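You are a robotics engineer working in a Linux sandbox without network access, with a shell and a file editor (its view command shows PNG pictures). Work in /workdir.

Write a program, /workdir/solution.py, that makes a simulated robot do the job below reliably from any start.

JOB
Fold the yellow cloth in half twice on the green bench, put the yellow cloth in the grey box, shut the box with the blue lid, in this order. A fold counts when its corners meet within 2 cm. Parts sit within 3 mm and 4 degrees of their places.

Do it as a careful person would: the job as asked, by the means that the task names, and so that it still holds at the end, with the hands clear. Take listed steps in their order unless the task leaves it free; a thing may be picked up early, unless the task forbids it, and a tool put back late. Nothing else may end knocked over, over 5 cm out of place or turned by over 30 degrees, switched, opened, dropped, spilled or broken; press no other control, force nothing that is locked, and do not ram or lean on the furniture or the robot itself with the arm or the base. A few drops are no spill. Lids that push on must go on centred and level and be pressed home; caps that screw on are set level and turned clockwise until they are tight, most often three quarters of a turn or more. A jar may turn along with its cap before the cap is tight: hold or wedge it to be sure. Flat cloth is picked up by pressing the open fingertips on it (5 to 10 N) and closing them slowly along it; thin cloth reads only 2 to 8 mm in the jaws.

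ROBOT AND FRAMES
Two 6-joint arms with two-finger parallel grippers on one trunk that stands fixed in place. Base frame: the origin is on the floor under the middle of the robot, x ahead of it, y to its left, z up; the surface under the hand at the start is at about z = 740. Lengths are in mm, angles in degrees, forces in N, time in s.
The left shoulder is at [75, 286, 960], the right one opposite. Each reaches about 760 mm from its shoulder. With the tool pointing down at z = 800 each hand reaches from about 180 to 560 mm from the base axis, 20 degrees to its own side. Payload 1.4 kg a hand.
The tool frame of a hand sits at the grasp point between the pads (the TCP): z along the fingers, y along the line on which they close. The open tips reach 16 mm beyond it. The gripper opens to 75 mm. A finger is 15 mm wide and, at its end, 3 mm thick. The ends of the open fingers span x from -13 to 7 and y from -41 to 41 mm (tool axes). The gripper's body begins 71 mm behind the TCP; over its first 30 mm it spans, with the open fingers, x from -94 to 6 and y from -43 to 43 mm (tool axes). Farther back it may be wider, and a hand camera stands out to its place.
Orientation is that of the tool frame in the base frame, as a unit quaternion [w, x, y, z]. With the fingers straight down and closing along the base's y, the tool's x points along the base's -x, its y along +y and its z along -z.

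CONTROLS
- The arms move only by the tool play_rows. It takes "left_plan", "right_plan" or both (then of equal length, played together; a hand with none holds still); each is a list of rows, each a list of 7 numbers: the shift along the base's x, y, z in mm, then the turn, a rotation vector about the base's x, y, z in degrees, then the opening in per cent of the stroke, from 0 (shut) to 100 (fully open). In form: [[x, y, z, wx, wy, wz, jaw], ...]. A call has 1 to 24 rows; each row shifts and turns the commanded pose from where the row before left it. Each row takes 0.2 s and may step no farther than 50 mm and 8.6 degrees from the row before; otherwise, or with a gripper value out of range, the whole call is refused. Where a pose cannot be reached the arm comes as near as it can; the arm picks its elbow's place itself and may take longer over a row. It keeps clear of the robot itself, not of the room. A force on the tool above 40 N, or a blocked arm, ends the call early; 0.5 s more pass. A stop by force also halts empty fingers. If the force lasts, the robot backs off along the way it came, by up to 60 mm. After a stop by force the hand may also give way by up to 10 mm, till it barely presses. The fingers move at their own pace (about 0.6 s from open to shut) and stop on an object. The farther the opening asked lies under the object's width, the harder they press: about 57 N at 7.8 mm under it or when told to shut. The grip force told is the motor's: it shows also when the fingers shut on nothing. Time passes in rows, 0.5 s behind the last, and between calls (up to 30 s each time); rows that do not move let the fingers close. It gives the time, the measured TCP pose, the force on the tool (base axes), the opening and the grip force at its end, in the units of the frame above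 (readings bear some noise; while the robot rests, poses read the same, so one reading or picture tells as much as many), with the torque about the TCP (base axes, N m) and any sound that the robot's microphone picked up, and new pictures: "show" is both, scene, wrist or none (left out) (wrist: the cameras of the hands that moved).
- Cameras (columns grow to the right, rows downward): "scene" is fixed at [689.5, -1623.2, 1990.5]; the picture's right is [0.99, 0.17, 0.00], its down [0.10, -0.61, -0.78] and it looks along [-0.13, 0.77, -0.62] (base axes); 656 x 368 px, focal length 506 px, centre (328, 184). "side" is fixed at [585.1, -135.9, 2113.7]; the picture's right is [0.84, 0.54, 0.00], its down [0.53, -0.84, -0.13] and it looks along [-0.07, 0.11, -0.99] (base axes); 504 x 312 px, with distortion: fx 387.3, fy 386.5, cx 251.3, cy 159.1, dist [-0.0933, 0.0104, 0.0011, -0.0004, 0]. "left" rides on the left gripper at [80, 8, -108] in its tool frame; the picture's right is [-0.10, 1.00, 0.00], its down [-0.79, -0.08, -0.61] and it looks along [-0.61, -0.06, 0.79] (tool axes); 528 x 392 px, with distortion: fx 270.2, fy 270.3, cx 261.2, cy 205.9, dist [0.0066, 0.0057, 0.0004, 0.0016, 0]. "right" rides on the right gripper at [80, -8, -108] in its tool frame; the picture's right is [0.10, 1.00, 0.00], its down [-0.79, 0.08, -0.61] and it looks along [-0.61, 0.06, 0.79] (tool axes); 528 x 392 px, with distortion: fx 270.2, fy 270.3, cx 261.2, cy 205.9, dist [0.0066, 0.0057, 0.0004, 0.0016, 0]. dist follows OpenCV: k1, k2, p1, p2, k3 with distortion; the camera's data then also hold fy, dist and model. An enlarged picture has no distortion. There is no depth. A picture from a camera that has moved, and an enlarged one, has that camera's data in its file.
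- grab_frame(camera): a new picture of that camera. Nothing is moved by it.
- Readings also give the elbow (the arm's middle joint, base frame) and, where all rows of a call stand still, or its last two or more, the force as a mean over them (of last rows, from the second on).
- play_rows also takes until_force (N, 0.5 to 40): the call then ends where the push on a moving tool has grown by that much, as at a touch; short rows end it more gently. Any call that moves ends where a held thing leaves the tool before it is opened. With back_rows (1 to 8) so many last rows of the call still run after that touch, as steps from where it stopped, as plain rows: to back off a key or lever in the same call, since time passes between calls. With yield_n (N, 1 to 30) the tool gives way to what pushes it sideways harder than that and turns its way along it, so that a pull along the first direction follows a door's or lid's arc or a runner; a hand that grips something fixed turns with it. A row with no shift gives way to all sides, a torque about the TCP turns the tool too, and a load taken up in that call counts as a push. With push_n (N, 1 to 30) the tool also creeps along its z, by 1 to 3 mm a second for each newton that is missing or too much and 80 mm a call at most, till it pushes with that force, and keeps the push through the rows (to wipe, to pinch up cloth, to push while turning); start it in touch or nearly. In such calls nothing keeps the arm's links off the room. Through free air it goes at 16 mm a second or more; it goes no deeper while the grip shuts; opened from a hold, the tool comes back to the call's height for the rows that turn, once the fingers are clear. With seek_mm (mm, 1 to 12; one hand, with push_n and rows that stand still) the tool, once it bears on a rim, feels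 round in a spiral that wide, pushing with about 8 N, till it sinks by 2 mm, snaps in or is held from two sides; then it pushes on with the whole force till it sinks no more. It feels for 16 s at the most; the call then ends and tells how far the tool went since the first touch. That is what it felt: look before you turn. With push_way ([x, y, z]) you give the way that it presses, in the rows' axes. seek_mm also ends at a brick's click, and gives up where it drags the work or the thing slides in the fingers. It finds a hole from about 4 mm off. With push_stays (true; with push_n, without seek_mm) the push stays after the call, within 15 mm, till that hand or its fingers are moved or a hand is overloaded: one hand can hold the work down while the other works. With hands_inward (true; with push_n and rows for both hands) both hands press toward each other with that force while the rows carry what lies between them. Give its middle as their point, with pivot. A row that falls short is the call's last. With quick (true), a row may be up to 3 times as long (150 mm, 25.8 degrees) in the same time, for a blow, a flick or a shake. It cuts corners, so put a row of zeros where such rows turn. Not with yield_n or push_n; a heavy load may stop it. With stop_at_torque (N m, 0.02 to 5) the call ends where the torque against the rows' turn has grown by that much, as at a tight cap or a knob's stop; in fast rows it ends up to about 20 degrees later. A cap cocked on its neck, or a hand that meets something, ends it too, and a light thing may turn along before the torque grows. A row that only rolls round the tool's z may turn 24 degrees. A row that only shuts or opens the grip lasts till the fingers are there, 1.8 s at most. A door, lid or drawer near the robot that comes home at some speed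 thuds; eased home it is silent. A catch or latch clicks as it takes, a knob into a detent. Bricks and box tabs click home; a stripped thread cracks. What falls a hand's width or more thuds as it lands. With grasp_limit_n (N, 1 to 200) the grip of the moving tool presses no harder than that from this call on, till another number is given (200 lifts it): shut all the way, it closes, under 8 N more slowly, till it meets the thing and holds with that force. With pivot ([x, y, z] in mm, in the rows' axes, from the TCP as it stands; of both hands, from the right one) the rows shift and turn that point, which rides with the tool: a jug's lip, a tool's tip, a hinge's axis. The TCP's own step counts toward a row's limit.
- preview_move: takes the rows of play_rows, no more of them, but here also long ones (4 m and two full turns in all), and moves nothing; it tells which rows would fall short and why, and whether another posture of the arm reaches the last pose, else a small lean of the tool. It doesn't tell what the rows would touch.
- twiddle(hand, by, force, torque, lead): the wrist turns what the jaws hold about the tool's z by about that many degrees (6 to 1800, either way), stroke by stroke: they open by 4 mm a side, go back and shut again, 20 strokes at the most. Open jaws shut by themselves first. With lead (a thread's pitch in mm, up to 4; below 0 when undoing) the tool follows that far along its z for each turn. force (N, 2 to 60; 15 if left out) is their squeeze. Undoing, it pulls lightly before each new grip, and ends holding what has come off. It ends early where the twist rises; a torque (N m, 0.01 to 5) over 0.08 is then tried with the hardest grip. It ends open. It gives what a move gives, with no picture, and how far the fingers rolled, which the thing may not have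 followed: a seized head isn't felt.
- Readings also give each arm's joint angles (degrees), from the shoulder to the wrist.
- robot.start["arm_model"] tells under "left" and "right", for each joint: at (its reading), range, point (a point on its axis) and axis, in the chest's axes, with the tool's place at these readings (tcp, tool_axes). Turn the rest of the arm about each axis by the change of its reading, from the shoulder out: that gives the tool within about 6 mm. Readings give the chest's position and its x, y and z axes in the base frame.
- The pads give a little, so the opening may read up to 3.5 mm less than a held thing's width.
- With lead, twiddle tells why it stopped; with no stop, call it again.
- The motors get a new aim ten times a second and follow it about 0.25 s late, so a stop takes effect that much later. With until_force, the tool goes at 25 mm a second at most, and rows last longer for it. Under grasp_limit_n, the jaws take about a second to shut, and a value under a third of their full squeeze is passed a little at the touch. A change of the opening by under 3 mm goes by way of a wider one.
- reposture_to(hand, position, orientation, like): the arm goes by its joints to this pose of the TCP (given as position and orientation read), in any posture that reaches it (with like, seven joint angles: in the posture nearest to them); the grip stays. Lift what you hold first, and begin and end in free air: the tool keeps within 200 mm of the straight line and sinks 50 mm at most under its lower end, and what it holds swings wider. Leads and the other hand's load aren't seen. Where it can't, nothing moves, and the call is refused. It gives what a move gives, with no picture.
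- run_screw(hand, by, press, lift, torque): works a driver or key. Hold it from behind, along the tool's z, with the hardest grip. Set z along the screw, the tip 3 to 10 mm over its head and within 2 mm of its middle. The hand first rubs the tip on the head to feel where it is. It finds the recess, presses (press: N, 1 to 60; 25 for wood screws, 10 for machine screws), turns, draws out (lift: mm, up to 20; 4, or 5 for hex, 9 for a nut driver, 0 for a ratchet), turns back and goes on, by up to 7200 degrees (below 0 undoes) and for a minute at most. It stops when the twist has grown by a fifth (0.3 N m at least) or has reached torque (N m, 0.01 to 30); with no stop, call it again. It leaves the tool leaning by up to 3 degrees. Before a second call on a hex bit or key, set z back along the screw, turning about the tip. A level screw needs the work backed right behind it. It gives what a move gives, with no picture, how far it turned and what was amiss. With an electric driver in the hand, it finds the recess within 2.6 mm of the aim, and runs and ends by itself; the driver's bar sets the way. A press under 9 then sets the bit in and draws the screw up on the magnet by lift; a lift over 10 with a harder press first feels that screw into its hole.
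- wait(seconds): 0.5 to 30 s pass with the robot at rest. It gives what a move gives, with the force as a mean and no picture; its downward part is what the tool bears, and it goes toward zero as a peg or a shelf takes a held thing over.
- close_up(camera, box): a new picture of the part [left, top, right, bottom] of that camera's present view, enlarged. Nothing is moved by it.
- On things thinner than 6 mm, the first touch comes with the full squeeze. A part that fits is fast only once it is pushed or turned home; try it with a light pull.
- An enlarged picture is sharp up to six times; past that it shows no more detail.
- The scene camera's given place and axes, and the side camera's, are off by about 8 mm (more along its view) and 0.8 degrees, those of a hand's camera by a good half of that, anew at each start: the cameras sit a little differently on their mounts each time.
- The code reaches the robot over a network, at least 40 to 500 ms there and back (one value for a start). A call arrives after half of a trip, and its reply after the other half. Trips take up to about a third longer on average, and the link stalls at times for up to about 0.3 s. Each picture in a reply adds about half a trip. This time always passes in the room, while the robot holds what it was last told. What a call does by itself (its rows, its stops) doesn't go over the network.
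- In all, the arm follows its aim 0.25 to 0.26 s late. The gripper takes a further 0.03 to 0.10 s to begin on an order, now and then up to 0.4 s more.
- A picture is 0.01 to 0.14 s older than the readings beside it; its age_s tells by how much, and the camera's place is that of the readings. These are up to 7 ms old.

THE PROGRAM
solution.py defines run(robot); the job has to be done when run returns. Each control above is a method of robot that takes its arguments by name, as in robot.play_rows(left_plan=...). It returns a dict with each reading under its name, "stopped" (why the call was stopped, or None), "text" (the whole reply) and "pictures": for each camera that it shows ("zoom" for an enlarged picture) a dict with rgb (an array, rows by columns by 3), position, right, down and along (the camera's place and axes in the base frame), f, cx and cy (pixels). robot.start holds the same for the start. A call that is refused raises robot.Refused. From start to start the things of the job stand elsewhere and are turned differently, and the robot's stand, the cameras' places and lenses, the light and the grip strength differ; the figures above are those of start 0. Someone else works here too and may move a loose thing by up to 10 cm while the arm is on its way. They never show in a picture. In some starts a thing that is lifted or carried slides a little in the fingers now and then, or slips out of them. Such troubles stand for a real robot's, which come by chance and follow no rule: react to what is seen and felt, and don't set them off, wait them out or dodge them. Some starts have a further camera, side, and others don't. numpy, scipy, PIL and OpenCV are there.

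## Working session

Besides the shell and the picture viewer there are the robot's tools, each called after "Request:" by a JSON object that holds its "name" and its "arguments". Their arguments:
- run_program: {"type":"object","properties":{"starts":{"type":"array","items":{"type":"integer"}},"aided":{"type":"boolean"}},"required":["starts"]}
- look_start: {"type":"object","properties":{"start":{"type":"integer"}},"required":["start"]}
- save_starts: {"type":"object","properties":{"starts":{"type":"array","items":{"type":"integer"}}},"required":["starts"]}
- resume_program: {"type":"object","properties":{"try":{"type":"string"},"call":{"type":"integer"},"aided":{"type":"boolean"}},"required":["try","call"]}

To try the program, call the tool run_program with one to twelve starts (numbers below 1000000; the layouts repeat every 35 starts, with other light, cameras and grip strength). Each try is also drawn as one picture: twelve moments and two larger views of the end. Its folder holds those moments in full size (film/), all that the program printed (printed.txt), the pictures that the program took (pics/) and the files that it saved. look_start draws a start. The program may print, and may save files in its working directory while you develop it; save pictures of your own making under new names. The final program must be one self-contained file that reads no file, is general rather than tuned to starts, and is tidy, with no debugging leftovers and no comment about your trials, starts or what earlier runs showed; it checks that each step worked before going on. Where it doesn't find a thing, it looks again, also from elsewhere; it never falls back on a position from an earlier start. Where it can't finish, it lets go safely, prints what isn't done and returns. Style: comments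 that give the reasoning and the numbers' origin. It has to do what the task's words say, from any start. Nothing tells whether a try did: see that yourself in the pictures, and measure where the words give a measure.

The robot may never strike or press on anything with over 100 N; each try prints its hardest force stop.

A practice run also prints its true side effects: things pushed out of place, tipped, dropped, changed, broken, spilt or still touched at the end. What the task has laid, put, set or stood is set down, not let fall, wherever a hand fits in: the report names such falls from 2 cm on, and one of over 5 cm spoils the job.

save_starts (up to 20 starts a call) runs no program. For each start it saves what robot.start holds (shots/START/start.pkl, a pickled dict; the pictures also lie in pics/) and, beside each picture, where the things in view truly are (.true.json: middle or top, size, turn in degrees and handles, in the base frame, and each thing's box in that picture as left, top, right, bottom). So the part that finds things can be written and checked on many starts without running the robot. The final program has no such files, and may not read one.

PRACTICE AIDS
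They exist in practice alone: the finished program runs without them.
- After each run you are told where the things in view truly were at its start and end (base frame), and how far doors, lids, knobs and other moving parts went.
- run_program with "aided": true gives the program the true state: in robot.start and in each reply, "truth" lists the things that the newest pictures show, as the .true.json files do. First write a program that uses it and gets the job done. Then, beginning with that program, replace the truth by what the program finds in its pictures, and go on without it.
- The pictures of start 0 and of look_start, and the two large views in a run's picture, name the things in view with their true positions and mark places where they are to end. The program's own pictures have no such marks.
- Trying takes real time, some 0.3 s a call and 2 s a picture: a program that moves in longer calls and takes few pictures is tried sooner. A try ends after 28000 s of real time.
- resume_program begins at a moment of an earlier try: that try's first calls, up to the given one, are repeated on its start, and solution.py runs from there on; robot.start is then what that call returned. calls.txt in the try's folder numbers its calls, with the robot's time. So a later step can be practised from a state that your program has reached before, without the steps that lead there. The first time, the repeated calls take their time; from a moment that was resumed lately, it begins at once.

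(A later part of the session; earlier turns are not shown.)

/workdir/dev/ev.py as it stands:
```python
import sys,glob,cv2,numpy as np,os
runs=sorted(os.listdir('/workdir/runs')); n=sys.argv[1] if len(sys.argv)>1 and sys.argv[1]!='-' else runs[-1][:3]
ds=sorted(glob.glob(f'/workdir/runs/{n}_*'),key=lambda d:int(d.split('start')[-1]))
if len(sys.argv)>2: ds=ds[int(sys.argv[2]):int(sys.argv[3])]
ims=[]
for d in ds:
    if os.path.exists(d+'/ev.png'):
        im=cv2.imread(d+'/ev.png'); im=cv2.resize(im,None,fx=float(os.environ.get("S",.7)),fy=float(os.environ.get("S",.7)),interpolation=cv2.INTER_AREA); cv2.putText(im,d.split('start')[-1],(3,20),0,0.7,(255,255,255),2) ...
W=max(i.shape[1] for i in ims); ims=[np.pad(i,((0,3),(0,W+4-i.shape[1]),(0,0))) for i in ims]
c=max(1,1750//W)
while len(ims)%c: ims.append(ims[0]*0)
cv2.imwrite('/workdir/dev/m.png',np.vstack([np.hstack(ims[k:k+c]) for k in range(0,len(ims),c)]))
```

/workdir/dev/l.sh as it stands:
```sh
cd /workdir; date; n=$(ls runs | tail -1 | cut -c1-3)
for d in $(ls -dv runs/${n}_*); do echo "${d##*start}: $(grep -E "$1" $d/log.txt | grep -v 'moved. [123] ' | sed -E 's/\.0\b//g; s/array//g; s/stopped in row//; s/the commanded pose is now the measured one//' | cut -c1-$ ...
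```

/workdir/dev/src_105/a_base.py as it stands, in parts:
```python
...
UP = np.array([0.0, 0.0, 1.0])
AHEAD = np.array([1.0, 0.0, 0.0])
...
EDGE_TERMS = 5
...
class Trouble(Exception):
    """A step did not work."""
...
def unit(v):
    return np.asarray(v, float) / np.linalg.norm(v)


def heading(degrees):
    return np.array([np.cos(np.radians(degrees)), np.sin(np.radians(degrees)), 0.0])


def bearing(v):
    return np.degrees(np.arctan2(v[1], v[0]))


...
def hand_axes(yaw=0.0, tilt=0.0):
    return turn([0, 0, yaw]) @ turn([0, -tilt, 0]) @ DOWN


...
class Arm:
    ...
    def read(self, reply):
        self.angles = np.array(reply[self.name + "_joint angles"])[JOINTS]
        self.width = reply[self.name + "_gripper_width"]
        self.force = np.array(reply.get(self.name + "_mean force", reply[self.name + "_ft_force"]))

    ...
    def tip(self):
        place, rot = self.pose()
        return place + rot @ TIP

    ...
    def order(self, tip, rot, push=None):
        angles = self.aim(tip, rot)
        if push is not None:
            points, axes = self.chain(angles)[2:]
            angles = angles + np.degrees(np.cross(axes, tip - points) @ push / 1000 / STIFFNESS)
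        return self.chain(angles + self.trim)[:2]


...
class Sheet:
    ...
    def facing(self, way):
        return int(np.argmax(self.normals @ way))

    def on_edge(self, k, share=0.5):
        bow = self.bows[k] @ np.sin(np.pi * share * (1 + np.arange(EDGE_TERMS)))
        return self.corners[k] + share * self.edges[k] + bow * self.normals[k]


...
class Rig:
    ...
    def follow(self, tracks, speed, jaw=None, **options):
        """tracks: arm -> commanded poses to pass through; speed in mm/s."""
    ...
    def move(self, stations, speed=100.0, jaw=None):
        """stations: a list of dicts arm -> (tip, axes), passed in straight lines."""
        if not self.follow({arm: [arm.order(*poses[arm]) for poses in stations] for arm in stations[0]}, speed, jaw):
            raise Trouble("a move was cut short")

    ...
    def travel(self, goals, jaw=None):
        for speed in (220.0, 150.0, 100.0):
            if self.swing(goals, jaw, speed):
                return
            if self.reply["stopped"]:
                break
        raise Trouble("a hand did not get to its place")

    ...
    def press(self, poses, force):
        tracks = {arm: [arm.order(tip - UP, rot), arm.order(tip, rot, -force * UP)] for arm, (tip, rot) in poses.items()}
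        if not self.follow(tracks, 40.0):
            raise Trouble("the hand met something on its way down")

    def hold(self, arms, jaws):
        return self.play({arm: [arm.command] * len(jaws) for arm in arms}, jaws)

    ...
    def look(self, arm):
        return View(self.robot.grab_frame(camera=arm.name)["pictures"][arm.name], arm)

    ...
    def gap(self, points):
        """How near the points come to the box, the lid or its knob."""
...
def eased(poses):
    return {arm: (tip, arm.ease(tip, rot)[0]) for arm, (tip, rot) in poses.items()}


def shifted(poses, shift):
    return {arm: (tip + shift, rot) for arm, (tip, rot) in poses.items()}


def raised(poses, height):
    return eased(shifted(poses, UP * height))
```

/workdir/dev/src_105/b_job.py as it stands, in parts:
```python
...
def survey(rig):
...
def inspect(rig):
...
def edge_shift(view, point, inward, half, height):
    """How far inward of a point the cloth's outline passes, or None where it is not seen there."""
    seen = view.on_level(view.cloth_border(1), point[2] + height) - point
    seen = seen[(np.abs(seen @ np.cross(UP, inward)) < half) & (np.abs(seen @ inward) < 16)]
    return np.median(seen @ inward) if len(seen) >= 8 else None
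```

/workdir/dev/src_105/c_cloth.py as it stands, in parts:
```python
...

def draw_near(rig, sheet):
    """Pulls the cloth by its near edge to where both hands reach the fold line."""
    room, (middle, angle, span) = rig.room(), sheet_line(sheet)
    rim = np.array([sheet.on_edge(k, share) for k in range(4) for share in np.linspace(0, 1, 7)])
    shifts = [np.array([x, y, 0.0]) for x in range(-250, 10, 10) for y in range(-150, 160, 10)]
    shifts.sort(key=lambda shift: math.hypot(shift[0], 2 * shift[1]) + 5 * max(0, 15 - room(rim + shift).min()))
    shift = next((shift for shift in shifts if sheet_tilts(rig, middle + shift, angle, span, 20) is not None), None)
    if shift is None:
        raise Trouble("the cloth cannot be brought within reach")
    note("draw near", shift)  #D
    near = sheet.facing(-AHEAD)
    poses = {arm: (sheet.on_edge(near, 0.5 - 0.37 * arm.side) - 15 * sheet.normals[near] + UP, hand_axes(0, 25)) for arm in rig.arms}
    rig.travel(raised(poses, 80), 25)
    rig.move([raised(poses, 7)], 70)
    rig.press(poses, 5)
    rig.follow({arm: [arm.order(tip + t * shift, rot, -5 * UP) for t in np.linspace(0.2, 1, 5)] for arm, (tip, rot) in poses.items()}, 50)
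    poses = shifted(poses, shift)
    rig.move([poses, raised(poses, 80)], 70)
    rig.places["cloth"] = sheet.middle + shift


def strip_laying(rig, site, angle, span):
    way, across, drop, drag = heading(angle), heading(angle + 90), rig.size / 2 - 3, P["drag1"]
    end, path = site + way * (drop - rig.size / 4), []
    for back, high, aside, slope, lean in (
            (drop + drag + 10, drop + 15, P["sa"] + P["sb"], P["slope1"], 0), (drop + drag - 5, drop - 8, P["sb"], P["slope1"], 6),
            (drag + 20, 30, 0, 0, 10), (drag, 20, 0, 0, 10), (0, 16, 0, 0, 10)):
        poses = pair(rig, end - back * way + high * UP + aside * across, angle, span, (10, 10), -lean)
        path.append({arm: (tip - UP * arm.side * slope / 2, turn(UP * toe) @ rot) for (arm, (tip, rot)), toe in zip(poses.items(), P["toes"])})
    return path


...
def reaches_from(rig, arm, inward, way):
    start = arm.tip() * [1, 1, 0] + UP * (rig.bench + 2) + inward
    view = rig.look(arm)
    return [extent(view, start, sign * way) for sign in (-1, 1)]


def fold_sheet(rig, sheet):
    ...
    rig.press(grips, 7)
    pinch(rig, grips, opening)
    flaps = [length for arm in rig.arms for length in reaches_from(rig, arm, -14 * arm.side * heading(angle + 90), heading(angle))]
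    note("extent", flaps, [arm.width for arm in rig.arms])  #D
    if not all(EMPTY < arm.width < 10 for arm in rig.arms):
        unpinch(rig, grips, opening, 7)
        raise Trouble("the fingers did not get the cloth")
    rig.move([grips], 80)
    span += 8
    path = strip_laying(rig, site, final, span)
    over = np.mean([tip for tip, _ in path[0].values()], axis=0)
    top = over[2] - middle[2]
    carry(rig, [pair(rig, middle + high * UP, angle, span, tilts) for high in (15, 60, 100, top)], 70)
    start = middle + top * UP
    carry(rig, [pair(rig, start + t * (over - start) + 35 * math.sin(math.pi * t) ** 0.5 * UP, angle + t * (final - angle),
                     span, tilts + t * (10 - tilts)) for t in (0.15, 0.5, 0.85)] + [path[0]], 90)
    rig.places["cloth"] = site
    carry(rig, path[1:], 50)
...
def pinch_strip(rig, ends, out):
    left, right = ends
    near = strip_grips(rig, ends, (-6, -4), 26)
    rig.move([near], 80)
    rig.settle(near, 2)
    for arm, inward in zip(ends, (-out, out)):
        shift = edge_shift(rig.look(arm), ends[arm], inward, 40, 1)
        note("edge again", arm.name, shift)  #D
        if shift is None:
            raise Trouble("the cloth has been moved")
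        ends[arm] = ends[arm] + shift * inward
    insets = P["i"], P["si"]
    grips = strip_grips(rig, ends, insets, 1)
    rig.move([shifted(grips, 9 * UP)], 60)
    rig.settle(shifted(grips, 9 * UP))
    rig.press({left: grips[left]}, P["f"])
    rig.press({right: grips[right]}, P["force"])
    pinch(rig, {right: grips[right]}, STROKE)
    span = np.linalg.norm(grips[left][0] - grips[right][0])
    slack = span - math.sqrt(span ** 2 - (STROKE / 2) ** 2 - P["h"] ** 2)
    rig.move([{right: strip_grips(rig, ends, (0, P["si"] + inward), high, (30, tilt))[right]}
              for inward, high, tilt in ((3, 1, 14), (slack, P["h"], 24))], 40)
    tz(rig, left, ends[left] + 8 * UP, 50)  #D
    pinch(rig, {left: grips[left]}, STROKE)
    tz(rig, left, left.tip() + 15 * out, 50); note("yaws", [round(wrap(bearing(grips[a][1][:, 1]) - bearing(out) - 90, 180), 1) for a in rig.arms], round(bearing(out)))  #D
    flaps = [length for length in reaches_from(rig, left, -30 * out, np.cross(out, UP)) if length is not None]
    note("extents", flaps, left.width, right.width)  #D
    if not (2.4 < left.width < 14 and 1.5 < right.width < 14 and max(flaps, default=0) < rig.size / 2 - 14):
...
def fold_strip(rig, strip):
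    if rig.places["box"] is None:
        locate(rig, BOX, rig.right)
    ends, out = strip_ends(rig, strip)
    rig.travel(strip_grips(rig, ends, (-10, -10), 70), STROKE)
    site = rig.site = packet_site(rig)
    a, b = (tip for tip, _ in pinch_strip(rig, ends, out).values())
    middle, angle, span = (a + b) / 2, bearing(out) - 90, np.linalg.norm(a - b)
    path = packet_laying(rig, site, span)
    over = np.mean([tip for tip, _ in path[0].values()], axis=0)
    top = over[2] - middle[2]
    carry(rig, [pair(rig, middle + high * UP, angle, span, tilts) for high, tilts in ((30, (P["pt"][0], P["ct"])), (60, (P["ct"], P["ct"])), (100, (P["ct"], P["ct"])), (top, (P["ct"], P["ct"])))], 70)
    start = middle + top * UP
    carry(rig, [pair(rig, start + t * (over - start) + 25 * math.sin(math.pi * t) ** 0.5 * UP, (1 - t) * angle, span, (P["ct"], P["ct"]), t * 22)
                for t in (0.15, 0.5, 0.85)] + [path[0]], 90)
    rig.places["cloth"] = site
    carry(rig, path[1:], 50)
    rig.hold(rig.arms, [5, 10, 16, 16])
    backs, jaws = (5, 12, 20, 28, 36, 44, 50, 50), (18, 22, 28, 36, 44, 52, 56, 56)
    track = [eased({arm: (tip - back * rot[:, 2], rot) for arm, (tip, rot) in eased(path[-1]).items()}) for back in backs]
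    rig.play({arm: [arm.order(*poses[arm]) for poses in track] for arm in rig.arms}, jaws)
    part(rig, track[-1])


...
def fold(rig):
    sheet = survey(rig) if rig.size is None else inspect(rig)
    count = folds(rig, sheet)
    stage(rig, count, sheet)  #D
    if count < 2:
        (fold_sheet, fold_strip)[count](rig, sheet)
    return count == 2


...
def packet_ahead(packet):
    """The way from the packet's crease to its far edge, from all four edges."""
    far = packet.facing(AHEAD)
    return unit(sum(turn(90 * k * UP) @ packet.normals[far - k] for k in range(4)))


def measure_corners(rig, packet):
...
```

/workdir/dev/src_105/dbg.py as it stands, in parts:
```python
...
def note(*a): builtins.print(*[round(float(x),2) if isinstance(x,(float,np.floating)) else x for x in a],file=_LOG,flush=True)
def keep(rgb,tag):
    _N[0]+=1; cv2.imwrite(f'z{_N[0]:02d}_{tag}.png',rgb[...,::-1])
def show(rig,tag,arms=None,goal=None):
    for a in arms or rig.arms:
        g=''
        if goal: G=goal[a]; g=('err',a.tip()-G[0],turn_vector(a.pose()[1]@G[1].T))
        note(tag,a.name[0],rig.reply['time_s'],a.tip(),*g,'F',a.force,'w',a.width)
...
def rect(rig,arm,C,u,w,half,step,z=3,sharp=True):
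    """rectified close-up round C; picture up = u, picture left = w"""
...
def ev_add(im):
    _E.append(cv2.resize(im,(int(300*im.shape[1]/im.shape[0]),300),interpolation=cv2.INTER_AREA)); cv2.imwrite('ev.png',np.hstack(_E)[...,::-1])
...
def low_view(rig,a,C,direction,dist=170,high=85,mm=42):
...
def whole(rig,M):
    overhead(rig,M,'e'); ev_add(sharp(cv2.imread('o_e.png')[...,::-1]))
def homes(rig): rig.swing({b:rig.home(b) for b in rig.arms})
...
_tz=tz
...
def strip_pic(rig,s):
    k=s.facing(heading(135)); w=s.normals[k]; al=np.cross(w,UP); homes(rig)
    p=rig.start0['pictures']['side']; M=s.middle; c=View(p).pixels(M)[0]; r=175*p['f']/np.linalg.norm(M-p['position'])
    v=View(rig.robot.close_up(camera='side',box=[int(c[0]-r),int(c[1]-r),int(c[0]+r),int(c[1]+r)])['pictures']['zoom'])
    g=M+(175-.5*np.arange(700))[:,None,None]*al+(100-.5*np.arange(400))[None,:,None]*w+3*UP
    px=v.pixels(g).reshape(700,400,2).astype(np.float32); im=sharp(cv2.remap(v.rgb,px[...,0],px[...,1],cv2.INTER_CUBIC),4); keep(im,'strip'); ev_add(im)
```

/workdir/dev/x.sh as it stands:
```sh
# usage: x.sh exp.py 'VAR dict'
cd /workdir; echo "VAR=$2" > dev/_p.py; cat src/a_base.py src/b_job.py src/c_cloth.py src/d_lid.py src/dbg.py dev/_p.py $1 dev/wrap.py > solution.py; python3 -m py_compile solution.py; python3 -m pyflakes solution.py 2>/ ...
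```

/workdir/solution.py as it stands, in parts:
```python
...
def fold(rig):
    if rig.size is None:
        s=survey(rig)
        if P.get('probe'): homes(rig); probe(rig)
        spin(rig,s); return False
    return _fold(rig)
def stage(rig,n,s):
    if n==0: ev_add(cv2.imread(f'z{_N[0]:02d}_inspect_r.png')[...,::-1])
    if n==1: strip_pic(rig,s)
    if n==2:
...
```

```bash
cd /workdir; python3 - <<'E'
import re
p='src/c_cloth.py'; s=open(p).read()
a=s.index('def draw_near'); b=s.index('def strip_laying')
s=s[:a]+'''def drag(rig, stations, force):
    """Slides the cloth over the bench under the fingertips."""
    stations = [eased(poses) for poses in stations]
    rig.travel(raised(stations[0], 80), 20)
    rig.move([raised(stations[0], 7)], 70)
    rig.press(stations[0], force)
    tracks = {arm: [arm.order(*b[arm], force * (0.7 * unit(b[arm][0] - a[arm][0]) - UP)) for a, b in zip(stations, stations[1:])]
              for arm in stations[0]}
    rig.follow(tracks, 50)
    show(rig, "dragged", list(tracks), stations[-1])  #D
    rig.move([stations[-1], raised(stations[-1], 80)], 70)


def sheet_site(rig, sheet):
    room = rig.room()
    ring = np.array([rig.size / math.sqrt(2) * heading(angle) for angle in range(0, 360, 6)])
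    sites = [np.array([x, y, rig.bench]) for x in range(390, 490, 10) for y in range(-120, 125, 5)]
    site = min(sites, key=lambda site: 3 * max(0, 10 - rig.gap(site + ring)) + 0.5 * max(0, -room(site + ring).min())
               + 0.1 * np.linalg.norm(site - sheet.middle))
    note("spin site", site, rig.gap(site + ring), room(site + ring).min())  #D
    return site


def draw_near(rig, sheet, site):
    near = sheet.facing(-AHEAD)
    poses = {arm: (sheet.on_edge(near, 0.5 - 0.37 * arm.side) - 15 * sheet.normals[near] + UP, hand_axes(0, 25)) for arm in rig.arms}
    rig.places["cloth"] = site
    drag(rig, [shifted(poses, t * (site - sheet.middle)) for t in np.linspace(0, 1, 6)], 5)


def turn_sheet(rig, sheet):
    site = sheet_site(rig, sheet)
    if sheet.middle[0] - site[0] > 50:
        draw_near(rig, sheet, site)
        return
    yaw, stations = bearing(packet_ahead(sheet)), []
    for t in np.linspace(0, 1, 13):
        middle = sheet.middle + min(1, 3 * t) * (site - sheet.middle) + UP
        angle = (1 - t) * yaw + (t - 0.5) * rig.owed
        stations.append({arm: (middle + arm.side * 135 * heading(angle + 90), hand_axes(angle)) for arm in rig.arms})
    rig.places["cloth"], rig.owed = site, 0
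    drag(rig, stations, 4)


'''+s[b:]
s=s.replace('''        draw_near(rig, sheet)
        return
    rig.travel(raised(pair''','''        draw_near(rig, sheet, sheet_site(rig, sheet))
        return
    rig.travel(raised(pair''')
s=s.replace("    span += 8\n","    span = max(span + 8, rig.size - 20)\n")
s=s.replace('''    if count < 2:
        (fold_sheet''','''    if count == 0 and rig.owed:
        turn_sheet(rig, sheet)
    elif count < 2:
        (fold_sheet''')
s=s.replace('''    sheet = survey(rig) if rig.size is None else inspect(rig)
''','''    if rig.size is None:
        sheet = survey(rig)
        bulges = sheet.bows[:, ::2] @ (2 / np.pi / np.arange(1, EDGE_TERMS + 1, 2))
        note("bulges", np.roll((bulges - np.roll(bulges, 2)) / 2, -sheet.facing(AHEAD)))  #D
        rig.owed = P["spin"]
    else:
        sheet = inspect(rig)
''')
s=s.replace('''        if shift is None:
            raise Trouble("the cloth has been moved")
        ends[arm] = ends[arm] + shift * inward''','''        if shift is None and arm is left:
            raise Trouble("the cloth has been moved")
        ends[arm] = ends[arm] + (5.0 if shift is None else shift) * inward''')
s=s.replace('''        shift = edge_shift(rig.look(arm), ends[arm], inward, 40, 1)
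''','''        view = rig.look(arm)
        shift = edge_shift(view, ends[arm], inward, 40, 1)
        keep(view.rgb, "edge")  #D
''')
s=s.replace('''    span = np.linalg.norm(grips[left][0] - grips[right][0])
    slack''','''    note("extentr", reaches_from(rig, right, 30 * out, np.cross(out, UP))); tz(rig, right, right.tip() + 15 * out, 50)  #D
    span = np.linalg.norm(grips[left][0] - grips[right][0])
    slack''')
s=s.replace('''    rig.hold(rig.arms, [5, 10, 16, 16])''','''    stage(rig, 3, site)  #D
    rig.hold(rig.arms, [5, 10, 16, 16])''')
open(p,'w').write(s)
E
echo "D.update(spin=90,toes=(16,-32),sa=-20,sb=-10,slope1=15,offs=(0,0))" >> src/dbg.py
cat > dev/e.py <<'E'
def let_go(rig): raise Done
def tz(rig,arm,C,mm):
    if arm.width<30: _tz(rig,arm,C,mm)
def stage(rig,n,s):
    if n==0 and not rig.owed: ev_add(cv2.imread(f'z{_N[0]:02d}_inspect_r.png')[...,::-1])
    if n==1: strip_pic(rig,s)
    if n==3: ev_add(rect(rig,rig.left,s+[70,70,0],AHEAD,heading(90),50,.25))
    if n==2:
        m=measure_corners(rig,s); homes(rig); whole(rig,s.middle)
        C=max(s.corners,key=lambda p:p@[1,1,0]); low_view(rig,rig.left,C,-110,150,75,32)
        raise Done
E
bash dev/x.sh dev/e.py "{1:dict(al=(-6,-7)),5:dict(al=(-6,-7)),7:dict(al=(-6,-7)),2:dict(al=(-6,-1)),4:dict(al=(-6,-1)),10:dict(al=(-6,-13)),12:dict(al=(-6,-13)),9:dict(spin=-90,al=(6,7),i=20,si=7),18:dict(spin=-90,al=(6,0),i=20,si=7),31:dict(spin=-90,al=(6,7),i=20,si=13),20:dict(spin=-90,al=(6,0),i=20,si=13),14:dict(spin=-90,al=(6,7),i=20,si=2)}"
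```

```text
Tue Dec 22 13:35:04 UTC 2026
```

Request:
{"name": "run_program", "arguments": {"starts": [1,5,7,2,4,10,12,9,18,31,20,14], "aided": true}}

```text
start 1: the program ran to its end; ended at 168 s after 110 calls; force stops 0; side effects: gc cloth is still touched; picture: runs/107_start1/film.png
truly, at the start (base frame, mm): yellow cloth middle [479.0, -72.0, 741.0]; green bench top [599.0, -50.0, 740.0], turned -90.0 degrees; box top [450.0, -370.0, 744.0], turned -90.0 degrees; blue lid middle [436.0, 246.0, 758.0], turned 1.0 degrees; grey box middle [450.0, -370.0, 762.0], turned -90.0 degrees
truly, at the end (base frame, mm): yellow cloth middle [368.0, 173.0, 757.0]; green bench top [599.0, -50.0, 740.0], turned -90.0 degrees; box top [450.0, -370.0, 744.0], turned -90.0 degrees; blue lid middle [436.0, 246.0, 758.0], turned 1.0 degrees; grey box middle [450.0, -370.0, 762.0], turned -90.0 degrees
fold: the cloth has been moved

start 5: the program ran to its end; ended at 215 s after 101 calls; force stops 0; side effects: gc cloth is still touched; picture: runs/107_start5/film.png
truly, at the start (base frame, mm): yellow cloth middle [485.0, -31.0, 741.0]; green bench top [649.0, 0.0, 740.0], turned -90.0 degrees; box top [500.0, -320.0, 744.0], turned -90.0 degrees; blue lid middle [489.0, 315.0, 758.0], turned -133.0 degrees; grey box middle [500.0, -320.0, 762.0], turned -90.0 degrees
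truly, at the end (base frame, mm): yellow cloth middle [337.0, 333.0, 805.0]; green bench top [649.0, 0.0, 740.0], turned -90.0 degrees; box top [500.0, -320.0, 744.0], turned -90.0 degrees; blue lid middle [489.0, 315.0, 758.0], turned -133.0 degrees
fold: the cloth is not to be seen

start 7: the program ran to its end; ended at 201 s after 85 calls; force stops 0; side effects: none; picture: runs/107_start7/film.png
truly, at the start (base frame, mm): yellow cloth middle [515.0, -38.0, 741.0]; green bench top [649.0, -50.0, 740.0], turned -90.0 degrees; box top [500.0, -370.0, 744.0], turned -90.0 degrees; blue lid middle [479.0, 251.0, 758.0], turned -159.0 degrees; grey box middle [500.0, -370.0, 762.0], turned -90.0 degrees
truly, at the end (base frame, mm): yellow cloth middle [471.0, -54.0, 744.0]; green bench top [649.0, -50.0, 740.0], turned -90.0 degrees; box top [500.0, -370.0, 744.0], turned -90.0 degrees; blue lid middle [479.0, 251.0, 758.0], turned -159.0 degrees; grey box middle [500.0, -370.0, 762.0], turned -90.0 degrees
fold: the fingers did not get both layers

start 2: the program ran to its end; ended at 153 s after 110 calls; force stops 0; side effects: none; picture: runs/107_start2/film.png
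truly, at the start (base frame, mm): yellow cloth middle [447.0, -26.0, 741.0]; green bench top [549.0, -50.0, 740.0], turned -90.0 degrees; box top [400.0, -370.0, 744.0], turned -90.0 degrees; blue lid middle [412.0, 326.0, 758.0], turned -103.0 degrees; grey box middle [400.0, -370.0, 762.0], turned -90.0 degrees
truly, at the end (base frame, mm): yellow cloth middle [443.0, -38.0, 748.0]; green bench top [549.0, -50.0, 740.0], turned -90.0 degrees; box top [400.0, -370.0, 744.0], turned -90.0 degrees; blue lid middle [412.0, 326.0, 758.0], turned -103.0 degrees; grey box middle [400.0, -370.0, 762.0], turned -90.0 degrees

start 4: the program ran to its end; ended at 151 s after 105 calls; force stops 0; side effects: none; picture: runs/107_start4/film.png
truly, at the start (base frame, mm): yellow cloth middle [375.0, 2.0, 741.0]; green bench top [549.0, 0.0, 740.0], turned -90.0 degrees; box top [400.0, -320.0, 744.0], turned -90.0 degrees; blue lid middle [519.0, 420.0, 758.0], turned 106.0 degrees; grey box middle [400.0, -320.0, 762.0], turned -90.0 degrees
truly, at the end (base frame, mm): yellow cloth middle [444.0, 11.0, 747.0]; green bench top [549.0, 0.0, 740.0], turned -90.0 degrees; box top [400.0, -320.0, 744.0], turned -90.0 degrees; blue lid middle [519.0, 420.0, 758.0], turned 106.0 degrees; grey box middle [400.0, -320.0, 762.0], turned -90.0 degrees

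start 10: the program ran to its end; ended at 188 s after 104 calls; force stops 0; side effects: none; picture: runs/107_start10/film.png
truly, at the start (base frame, mm): yellow cloth middle [380.0, -56.0, 741.0]; green bench top [549.0, -50.0, 740.0], turned -90.0 degrees; box top [400.0, -370.0, 744.0], turned -90.0 degrees; blue lid middle [454.0, 301.0, 758.0], turned 178.0 degrees; grey box middle [400.0, -370.0, 762.0], turned -90.0 degrees
truly, at the end (base frame, mm): yellow cloth middle [445.0, -19.0, 749.0]; green bench top [549.0, -50.0, 740.0], turned -90.0 degrees; box top [400.0, -370.0, 744.0], turned -90.0 degrees; blue lid middle [454.0, 301.0, 758.0], turned 178.0 degrees; grey box middle [400.0, -370.0, 762.0], turned -90.0 degrees

start 12: the program ran to its end; ended at 172 s after 105 calls; force stops 0; side effects: none; picture: runs/107_start12/film.png
truly, at the start (base frame, mm): yellow cloth middle [458.0, -19.0, 741.0]; green bench top [599.0, 0.0, 740.0], turned -90.0 degrees; box top [450.0, -320.0, 744.0], turned -90.0 degrees; blue lid middle [472.0, 371.0, 758.0], turned 111.0 degrees; grey box middle [450.0, -320.0, 762.0], turned -90.0 degrees
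truly, at the end (base frame, mm): yellow cloth middle [451.0, 9.0, 745.0]; green bench top [599.0, 0.0, 740.0], turned -90.0 degrees; box top [450.0, -320.0, 744.0], turned -90.0 degrees; blue lid middle [472.0, 371.0, 758.0], turned 111.0 degrees; grey box middle [450.0, -320.0, 762.0], turned -90.0 degrees

start 9: the program ran to its end; ended at 174 s after 86 calls; force stops 0; side effects: none; picture: runs/107_start9/film.png
truly, at the start (base frame, mm): yellow cloth middle [396.0, -46.0, 741.0]; green bench top [549.0, 0.0, 740.0], turned -90.0 degrees; box top [400.0, -320.0, 744.0], turned -90.0 degrees; blue lid middle [459.0, 301.0, 758.0], turned -161.0 degrees; grey box middle [400.0, -320.0, 762.0], turned -90.0 degrees
truly, at the end (base frame, mm): yellow cloth middle [473.0, -15.0, 745.0]; green bench top [549.0, 0.0, 740.0], turned -90.0 degrees; box top [400.0, -320.0, 744.0], turned -90.0 degrees; blue lid middle [459.0, 301.0, 758.0], turned -161.0 degrees; grey box middle [400.0, -320.0, 762.0], turned -90.0 degrees
fold: the fingers did not get both layers

start 18: the program ran to its end; ended at 184 s after 94 calls; force stops 0; side effects: none; picture: runs/107_start18/film.png
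truly, at the start (base frame, mm): yellow cloth middle [547.0, -85.0, 741.0]; green bench top [649.0, -50.0, 740.0], turned -90.0 degrees; box top [500.0, -370.0, 744.0], turned -90.0 degrees; blue lid middle [544.0, 221.0, 758.0], turned 85.0 degrees; grey box middle [500.0, -370.0, 762.0], turned -90.0 degrees
truly, at the end (base frame, mm): yellow cloth middle [473.0, -82.0, 745.0]; green bench top [649.0, -50.0, 740.0], turned -90.0 degrees; box top [500.0, -370.0, 744.0], turned -90.0 degrees; blue lid middle [544.0, 221.0, 758.0], turned 85.0 degrees; grey box middle [500.0, -370.0, 762.0], turned -90.0 degrees
fold: the fingers did not get both layers

start 31: the program ran to its end; ended at 54 s after 35 calls; force stops 0; side effects: none; picture: runs/107_start31/film.png
truly, at the start (base frame, mm): yellow cloth middle [427.0, -10.0, 741.0]; green bench top [599.0, 0.0, 740.0], turned -90.0 degrees; box top [450.0, -320.0, 744.0], turned -90.0 degrees; blue lid middle [512.0, 299.0, 758.0], turned 130.0 degrees; grey box middle [450.0, -320.0, 762.0], turned -90.0 degrees
truly, at the end (base frame, mm): yellow cloth middle [429.0, -16.0, 741.0]; green bench top [599.0, 0.0, 740.0], turned -90.0 degrees; box top [450.0, -320.0, 744.0], turned -90.0 degrees; blue lid middle [512.0, 299.0, 758.0], turned 130.0 degrees; grey box middle [450.0, -320.0, 762.0], turned -90.0 degrees
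fold: there is no room to lay the cloth

start 20: the program ran to its end; ended at 185 s after 84 calls; force stops 0; side effects: none; picture: runs/107_start20/film.png
truly, at the start (base frame, mm): yellow cloth middle [449.0, 33.0, 741.0]; green bench top [549.0, 0.0, 740.0], turned -90.0 degrees; box top [400.0, -320.0, 744.0], turned -90.0 degrees; blue lid middle [538.0, 372.0, 758.0], turned 163.0 degrees; grey box middle [400.0, -320.0, 762.0], turned -90.0 degrees
truly, at the end (base frame, mm): yellow cloth middle [456.0, -4.0, 744.0]; green bench top [549.0, 0.0, 740.0], turned -90.0 degrees; box top [400.0, -320.0, 744.0], turned -90.0 degrees; blue lid middle [538.0, 372.0, 758.0], turned 163.0 degrees; grey box middle [400.0, -320.0, 762.0], turned -90.0 degrees
fold: the fingers did not get both layers

start 14: the program ran to its end; ended at 157 s after 103 calls; force stops 0; side effects: none; picture: runs/107_start14/film.png
truly, at the start (base frame, mm): yellow cloth middle [416.0, -40.0, 741.0]; green bench top [549.0, -50.0, 740.0], turned -90.0 degrees; box top [400.0, -370.0, 744.0], turned -90.0 degrees; blue lid middle [440.0, 389.0, 758.0], turned -97.0 degrees; grey box middle [400.0, -370.0, 762.0], turned -90.0 degrees
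truly, at the end (base frame, mm): yellow cloth middle [444.0, -13.0, 751.0]; green bench top [549.0, -50.0, 740.0], turned -90.0 degrees; box top [400.0, -370.0, 744.0], turned -90.0 degrees; blue lid middle [440.0, 389.0, 758.0], turned -97.0 degrees; grey box middle [400.0, -370.0, 762.0], turned -90.0 degrees
```

```bash
cd /workdir; W=90 bash dev/l.sh 'TROUBLE|^extent|^tips|STOPPED|^spin|edge again r|bulges' | cut -c1-520; S=.62 X=2400 python3 dev/ev.py - 0 12
```

```text
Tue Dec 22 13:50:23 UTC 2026
1: bulges [ 4.6 -3.2 -4.6  3.2]|spin site [480. -65. 739.] -9 -1.12|extent [131, 130, 129, 131] [2.2, 1.9]|edge again right 4.78|extentr [112, 136]|extents [109, 121] 8.5 3.9|TROUBLE fold the cloth has been moved|
2: bulges [ 4.6 -3.3 -4.6  3.3]|spin site [440.  -25.  740.8] 15.55 26|extent [128, 131, 128, 129] [2, 1.8]|edge again right 4.19|STOPPED 103.1 [' 12 (right hand): the held thing left the tool; '] [6.8]|extentr [129, 124]|extents [115, 125] 8.8 2.8|tips -41.03 [[26, -6], [-14, 3]]|STOPPED 147.7 ['left hand short: row 14 (row 14: joint 4 at its end (1 is at the shoulder)|
4: bulges [ 4.8 -3.2 -4.8  3.2]|spin site [400.   10.  739.9] 11.89 9.89|extent [129, 128, 127, 126] [2.1, 1.8]|edge again right 4.12|extentr [126, 135]|extents [125, 124] 3.2 2.9|tips -38.77 [[26, -12], [5, 5], [-3, 14]]|
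5: bulges [ 4.8 -3.3 -4.8  3.3]|spin site [480.  -10.  740.2] -9 -14.28|extent [132, 129, 129, 127] [2, 2]|edge again right 5.65|extentr [112, 138]|extents [115, 121] 3.3 3.3|TROUBLE fold the cloth is not to be seen|
7: bulges [ 4.7 -3.4 -4.7  3.4]|spin site [480.  -55.  739.3] -9 -25.41|extent [132, 127, 127, 129] [2.2, 2.2]|edge again right 10.68|extentr [103, 136]|extents [135, 142] 44.8 2.6|TROUBLE fold the fingers did not get both layers|
9: bulges [ 4.7 -3.2 -4.7  3.2]|spin site [400.  -15.  739.8] -9.78 -7.06|extent [130, 130, 133, 129] [2.1, 2.1]|edge again right 4.26|STOPPED 118.7 [' 12 (right hand): the held thing left the tool; '] [5.5]|extentr [137, 113]|extents [146, 150] 44.9 2.9|TROUBLE fold the fingers did not get both layers|
10: bulges [ 4.7 -3.3 -4.7  3.3]|spin site [400.  -40.  739.7] 13.35 9.35|extent [131, 130, 129, 129] [3.7, 2.6]|edge again right 7.23|extentr [108, 137]|extents [115, 117] 4.3 4|tips -7.83 [[6, 0], [1, 6]]|
12: bulges [ 4.7 -3.3 -4.7  3.3]|spin site [450.   10.  740.6] 11.6 7.6|extent [130, 129, 127, 129] [2.7, 2.4]|edge again right 8.2|extentr [111, 138]|extents [122, 115] 3.6 3.5|tips 35.91 [[10, -26], [7, 7], [-1, 9]]|
14: bulges [ 4.8 -3.4 -4.8  3.4]|spin site [410.  -40.  739.8] 17.03 15.03|extent [132, 127, 133, 129] [2.1, 2.1]|edge again right 4.2|extentr [144, 118]|extents [127, 115] 5.3 1.8|tips -26.92 [[10, 2], [-7, 9], [-10, 11], [-15, 14]]|
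18: bulges [ 4.8 -3.3 -4.8  3.3]|spin site [480.  -60.  737.6] -9 -26.91|spin site [480.  -60.  737.6] -9 -29.73|extent [128, 130, 133, 128] [1.9, 2]|edge again right None|extentr [122, 117]|extents [133, 136] 44.7 3.5|TROUBLE fold the fingers did not get both layers|
20: bulges [ 4.8 -3.2 -4.8  3.2]|spin site [450.   40.  740.5] 27.3 39.53|extent [130, 126, 131, 125] [2.2, 2.3]|edge again right None|extentr [120, 125]|extents [140, 142] 44.6 2.7|TROUBLE fold the fingers did not get both layers|
31: bulges [ 4.7 -3.2 -4.7  3.2]|spin site [430.  -10.  738.7] -9 -17.5|TROUBLE fold there is no room to lay the cloth|
```

View /workdir/dev/m.png

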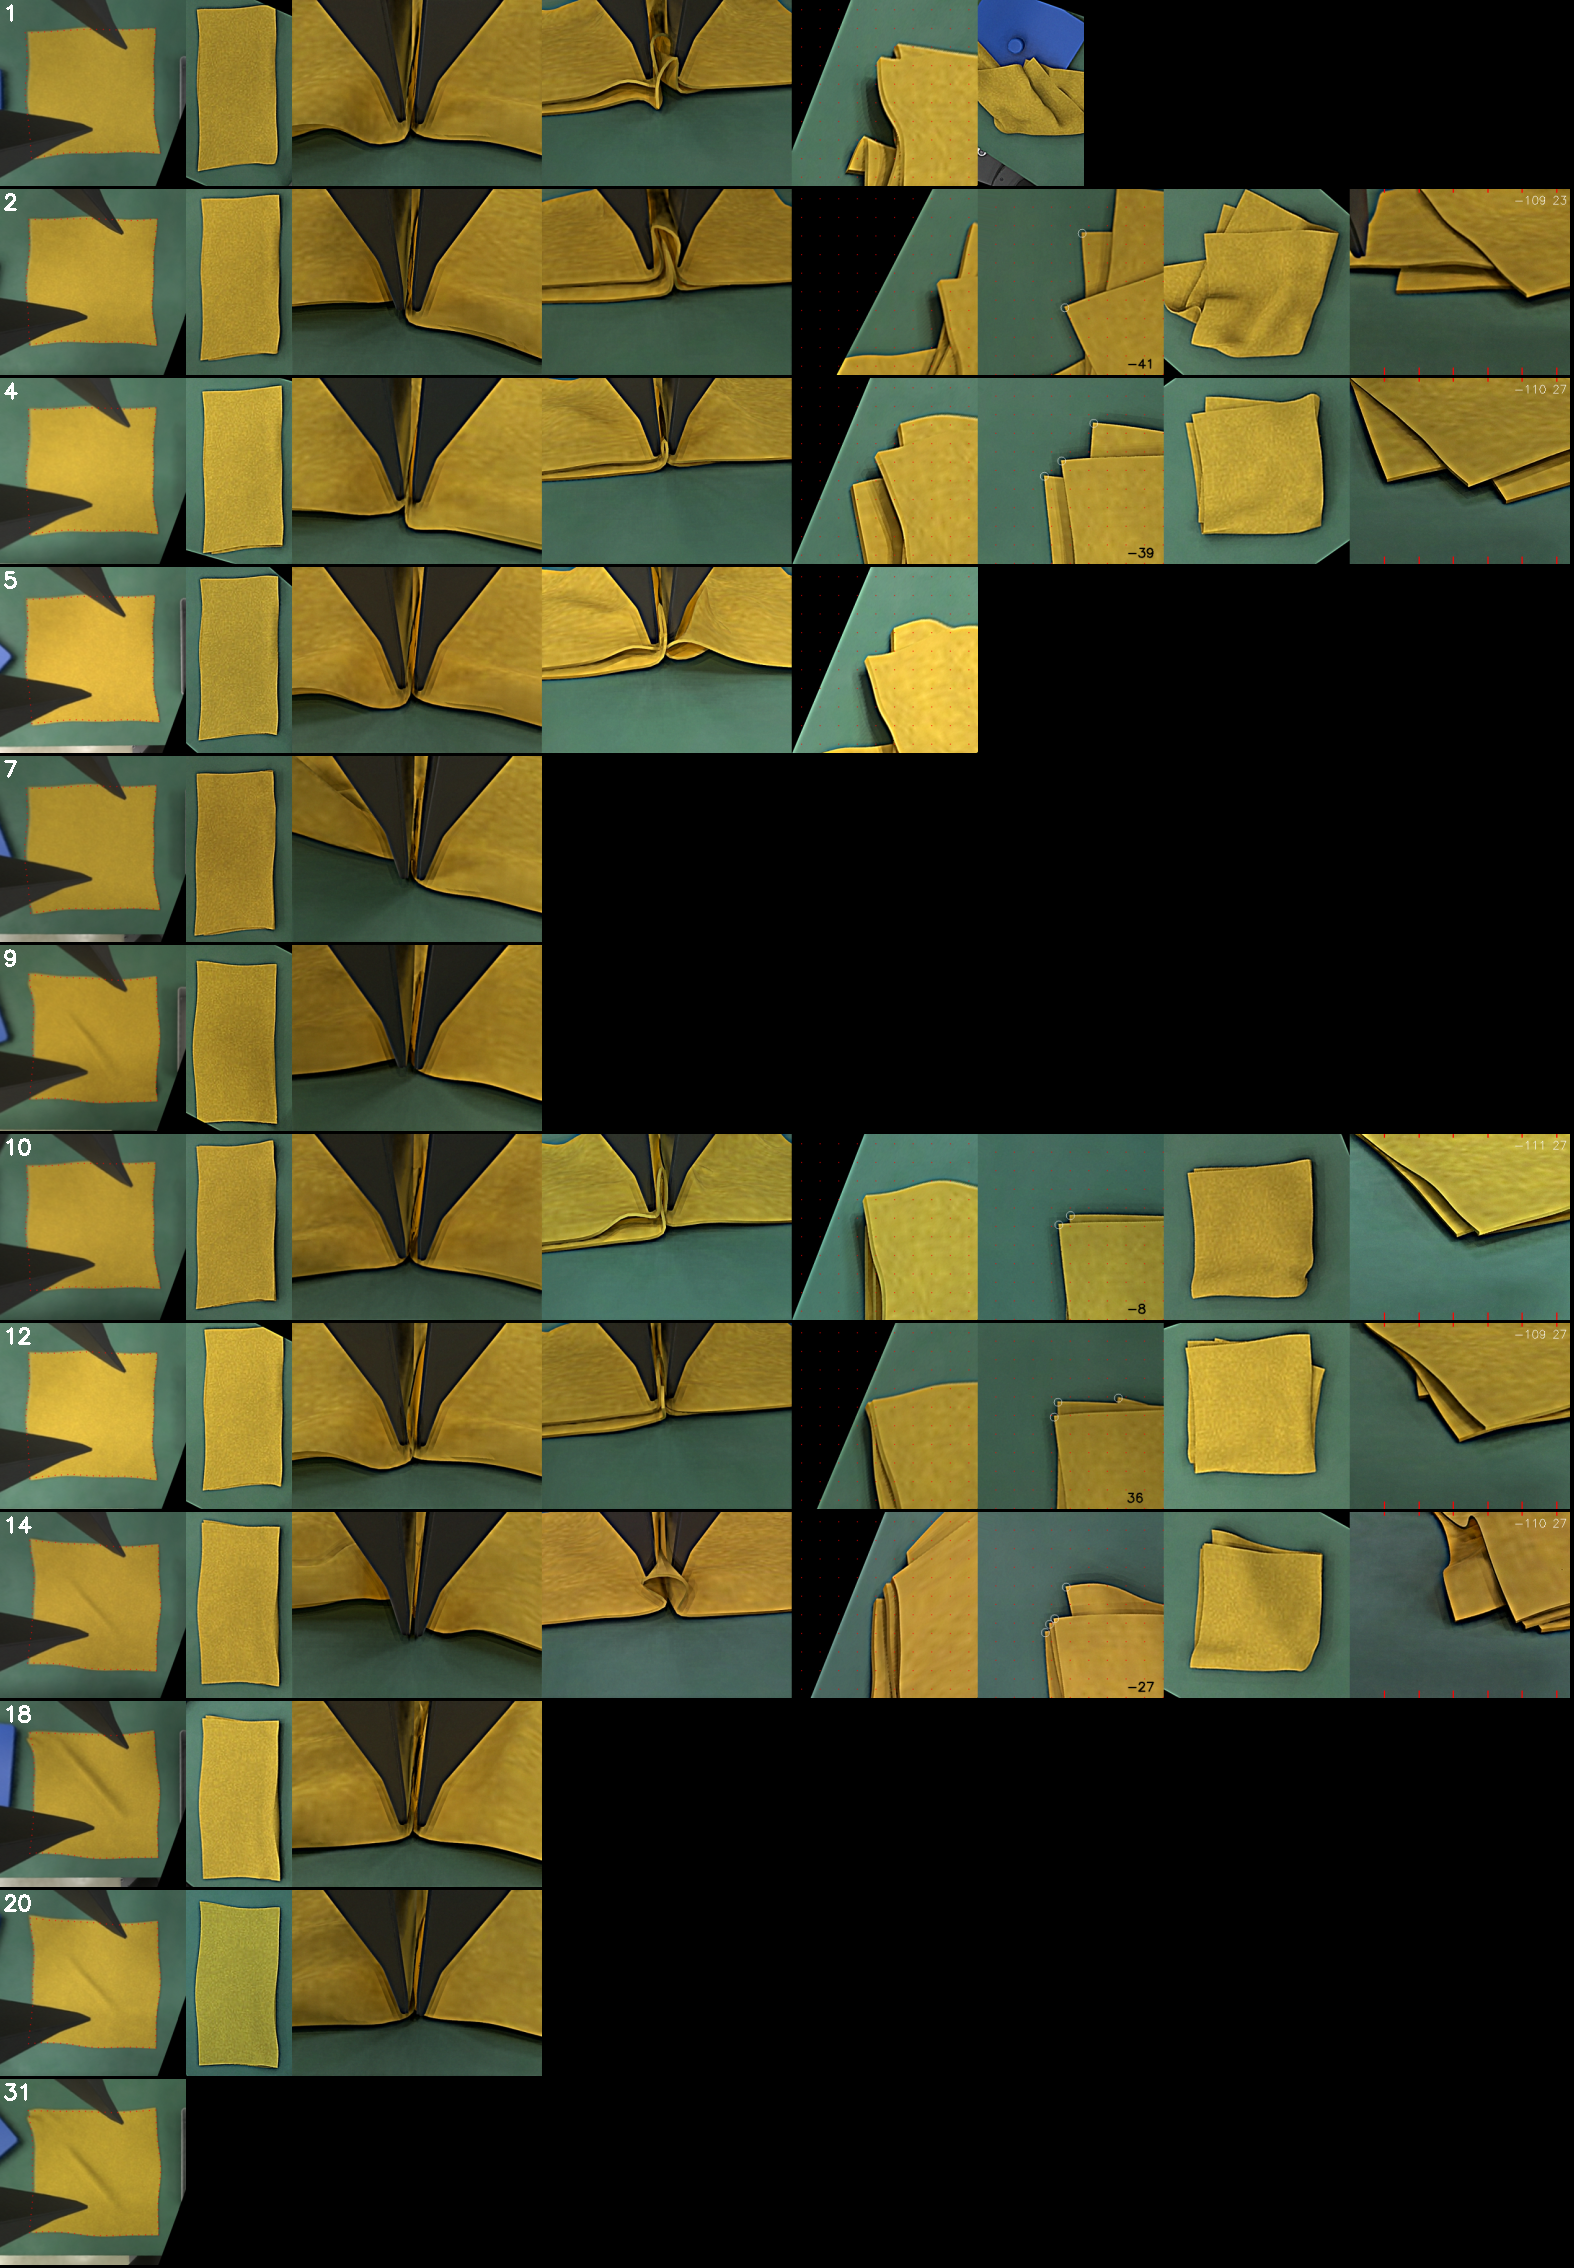

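```bash
cd /workdir; for s in 7 20 1 5; do echo "== $s"; sed -n '/packet site/,$p' runs/107_start$s/log.txt | cut -c1-200 | head -16; done; echo; grep -h "stalled" runs/{09[3-9],10[0-7]}_*/log.txt | sort | uniq -c; grep -l stalled runs/{09[3-9],10[0-7]}_*/log.txt | tr '\n' ' '; echo; for n in 099 100 101 102 103 104; do grep -h "^extents" runs/${n}_*/log.txt | awk '{print $(NF-1)}' | tr '\n' ' '; echo; done; ls runs/107_start7/pics | tail -12
```

```text
== 7
packet site [460.  -30.  739.3] [0. 0. 0.]
settled l 122.1 [419.8  -1.1 764.9] err [ 0.4 -0.  -0.4] [ 0.  -0.3 -0.2] F [ 0.3 -0.1  0.7] w 74.9
settled r 122.1 [ 514.1 -125.6  764.2] err [-0.7 -0.2 -1.1] [-0.   0.4  0.1] F [ 1.3 -0.3  0. ] w 74.6
edge again left 4.08
edge again right 10.68
settled l 128.7 [432.7 -18.6 748.4] err [-0.7  0.8 -0.9] [ 0.   0.2 -0.3] F [-2.5  4.3  3.9] w 74.8
settled r 128.7 [ 505.6 -115.6  745.6] err [ 4.1 -7.4 -3.7] [-1.  -0.4  0.1] F [-4.  -7.9 -4.2] w 74.6
extentr [103.0, 136.0]
stalled [44.8]
yaws [-0.4, -0.4] 128
extents [135.0, 142.0] 44.8 2.6
TROUBLE fold the fingers did not get both layers
== 20
packet site [440.   13.8 740.5] [0. 0. 0.]
settled l 105.2 [392.8  55.1 766.7] err [-0.6 -1.3  0.2] [-0.1 -0.1 -0.1] F [0.2 1.  0.8] w 74.6
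settled r 105.2 [514.1 -50.3 765.9] err [ 0.3 -1.4 -0.6] [-0.2  0.2  0.1] F [-3.7 -1.   0.1] w 74.5
edge again left 2.57
edge again right None
settled l 110.9 [412.8  39.  749.1] err [-2.   1.3 -1.4] [ 0.2  0.4 -0.2] F [-6.8  5.6  2.2] w 74.6
settled r 110.9 [500.8 -40.  746.9] err [ 3.7 -5.5 -3.6] [-0.6 -0.7 -0.1] F [ 5.4 -2.5 -3.6] w 74.6
  [moved] 73 125.8 yellow cloth [462.0, -5.0, 743.0] 
extentr [120.0, 125.0]
stalled [44.6]
yaws [-2.4, -2.4] 141
extents [140.0, 142.0] 44.6 2.7
TROUBLE fold the fingers did not get both layers
== 1
packet site [438. -30. 739.] [-10.   0.   0.]
settled l 95.7 [403.  -19.1 764. ] err [ 0.9  0.4 -0.9] [0.1 0.1 0.2] F [ 0.2 -0.1 -0.5] w 75.1
settled r 95.7 [ 495.6 -146.6  763.5] err [-0.7 -1.  -1.5] [-0.3  0.1  0.1] F [-0.6 -0.8 -0.3] w 74.5
edge again left -0.31
edge again right 4.78
settled l 100.6 [413.1 -34.8 748.7] err [-0.1 -0.3 -0.2] [0.  0.1 0.1] F [-0.2  2.1  1. ] w 75.1
settled r 100.6 [ 487.2 -133.8  747.6] err [ 0.4 -0.8 -1.4] [-0.1 -0.1 -0.1] F [-0.1 -1.7 -0.2] w 74.7
  [moved] 74 110.3 yellow cloth [460.0, -82.0, 744.0] 
extentr [112.0, 136.0]
  [moved] 78 121.8 yellow cloth [458.0, -76.0, 749.0] 
yaws [-0.4, -0.4] 127
extents [109.0, 121.0] 8.5 3.9
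  [moved] 82 126.5 yellow cloth [449.0, -81.0, 819.0] 
carry l 126.5 [412.1 -37.9 862.9] err [-0.8 -3.2 -7.9] [-0.1 -0.1 -2.3] F [-3.3  3.  -1.6] w 8.4
carry r 126.5 [ 485.4 -131.1  867.2] err [-1.8  1.6 -3.6] [ 4.3 -3.2 -0.5] F [ 0.9 -2.4  0.1] w 3.9
  [moved] 83 129.7 yellow cloth [597.0, -28.0, 828.0] 
== 5
packet site [460.    9.8 740.2] [0. 0. 0.]
settled l 132.5 [429.9  42.7 765.7] err [ 0.2  0.5 -0.5] [ 0.1  0.1 -0. ] F [-0.6 -0.5  0.1] w 75.0
settled r 132.5 [526.3 -83.7 764.8] err [-1.2 -0.8 -1.4] [-0.2  0.5 -0.1] F [-1.1 -0.5 -0.5] w 74.8
edge again left 0.35
edge again right 5.65
settled l 140.2 [441.7  26.5 750.2] err [-0.  -0.4  0. ] [ 0.1 -0.2  0.1] F [-0.3  0.6 -0.2] w 75.0
settled r 140.2 [516.6 -69.9 749.5] err [-0.6 -0.1 -0.7] [-0.1  0.1  0. ] F [-1.8 -1.6 -1.9] w 74.8
  [moved] 74 156.7 yellow cloth [490.0, -23.0, 743.0] 
extentr [112.0, 138.0]
  [moved] 77 160.7 yellow cloth [491.0, -19.0, 750.0] 
  [moved] 78 173.2 yellow cloth [485.0, -11.0, 749.0] 
yaws [-0.4, -0.4] 128
extents [115.0, 121.0] 3.3 3.3
  [moved] 82 180.0 yellow cloth [478.0, -18.0, 824.0] 
carry l 180.0 [441.6  21.8 869.1] err [ 0.2 -4.9 -2.6] [-0.7 -0.  -0.7] F [-1.7 -0.1 -0.5] w 3.3
carry r 180.0 [518.8 -70.7 866. ] err [ 1.3 -1.2 -5.7] [ 5.2 -7.5 -2.5] F [-4.7 -3.  -2.5] w 3.3

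      2 stalled [42.5]
      1 stalled [42.8]
      1 stalled [43.5]
      2 stalled [44.0]
      5 stalled [44.6]
      1 stalled [44.7]
      1 stalled [44.8]
      2 stalled [44.9]
      1 stalled [45.1]
      1 stalled [50.7]
      2 stalled [52.5]
      1 stalled [52.8]
      2 stalled [67.8]
      2 stalled [70.9]
      2 stalled [71.1]
      2 stalled [71.2]
      4 stalled [71.3]
runs/093_start1/log.txt runs/093_start10/log.txt runs/093_start13/log.txt runs/093_start14/log.txt runs/093_start22/log.txt runs/093_start23/log.txt runs/093_start3/log.txt runs/093_start8/log.txt runs/093_start9/log.txt runs/094_start1/log.txt runs/094_start14/log.txt runs/095_start10/log.txt runs/096_start14/log.txt runs/096_start3/log.txt runs/098_start8/log.txt runs/106_start14/log.txt runs/107_start18/log.txt runs/107_start20/log.txt runs/107_start7/log.txt runs/107_start9/log.txt 
8.1 3.4 3.3 3.0 3.5 3.4 3.4 6.4 6.5 7.8 6.0 3.7 3.2 3.3 3.2 3.4 4.1 3.8 8.8 3.2 3.1 2.9 3.8 
3.7 3.8 5.1 3.7 3.4 9.9 3.8 3.6 3.9 4.2 3.7 
3.7 4.5 4.6 3.4 4.7 5.0 3.8 4.7 3.8 3.7 3.5 3.5 
4.8 4.9 5.0 3.3 3.8 3.7 3.6 4.8 3.8 3.7 4.3 
3.1 4.1 4.6 3.5 6.2 5.3 3.8 4.1 3.4 6.7 4.2 4.0 
3.4 3.6 3.8 4.5 3.4 2.9 3.7 3.7 4.1 3.7 4.9 3.1 
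076_zoom.json
076_zoom.png
082_left.json
082_left.png
083_right.json
083_right.png
093_right.json
093_right.png
094_zoom.json
094_zoom.png
100_left.json
100_left.png
```

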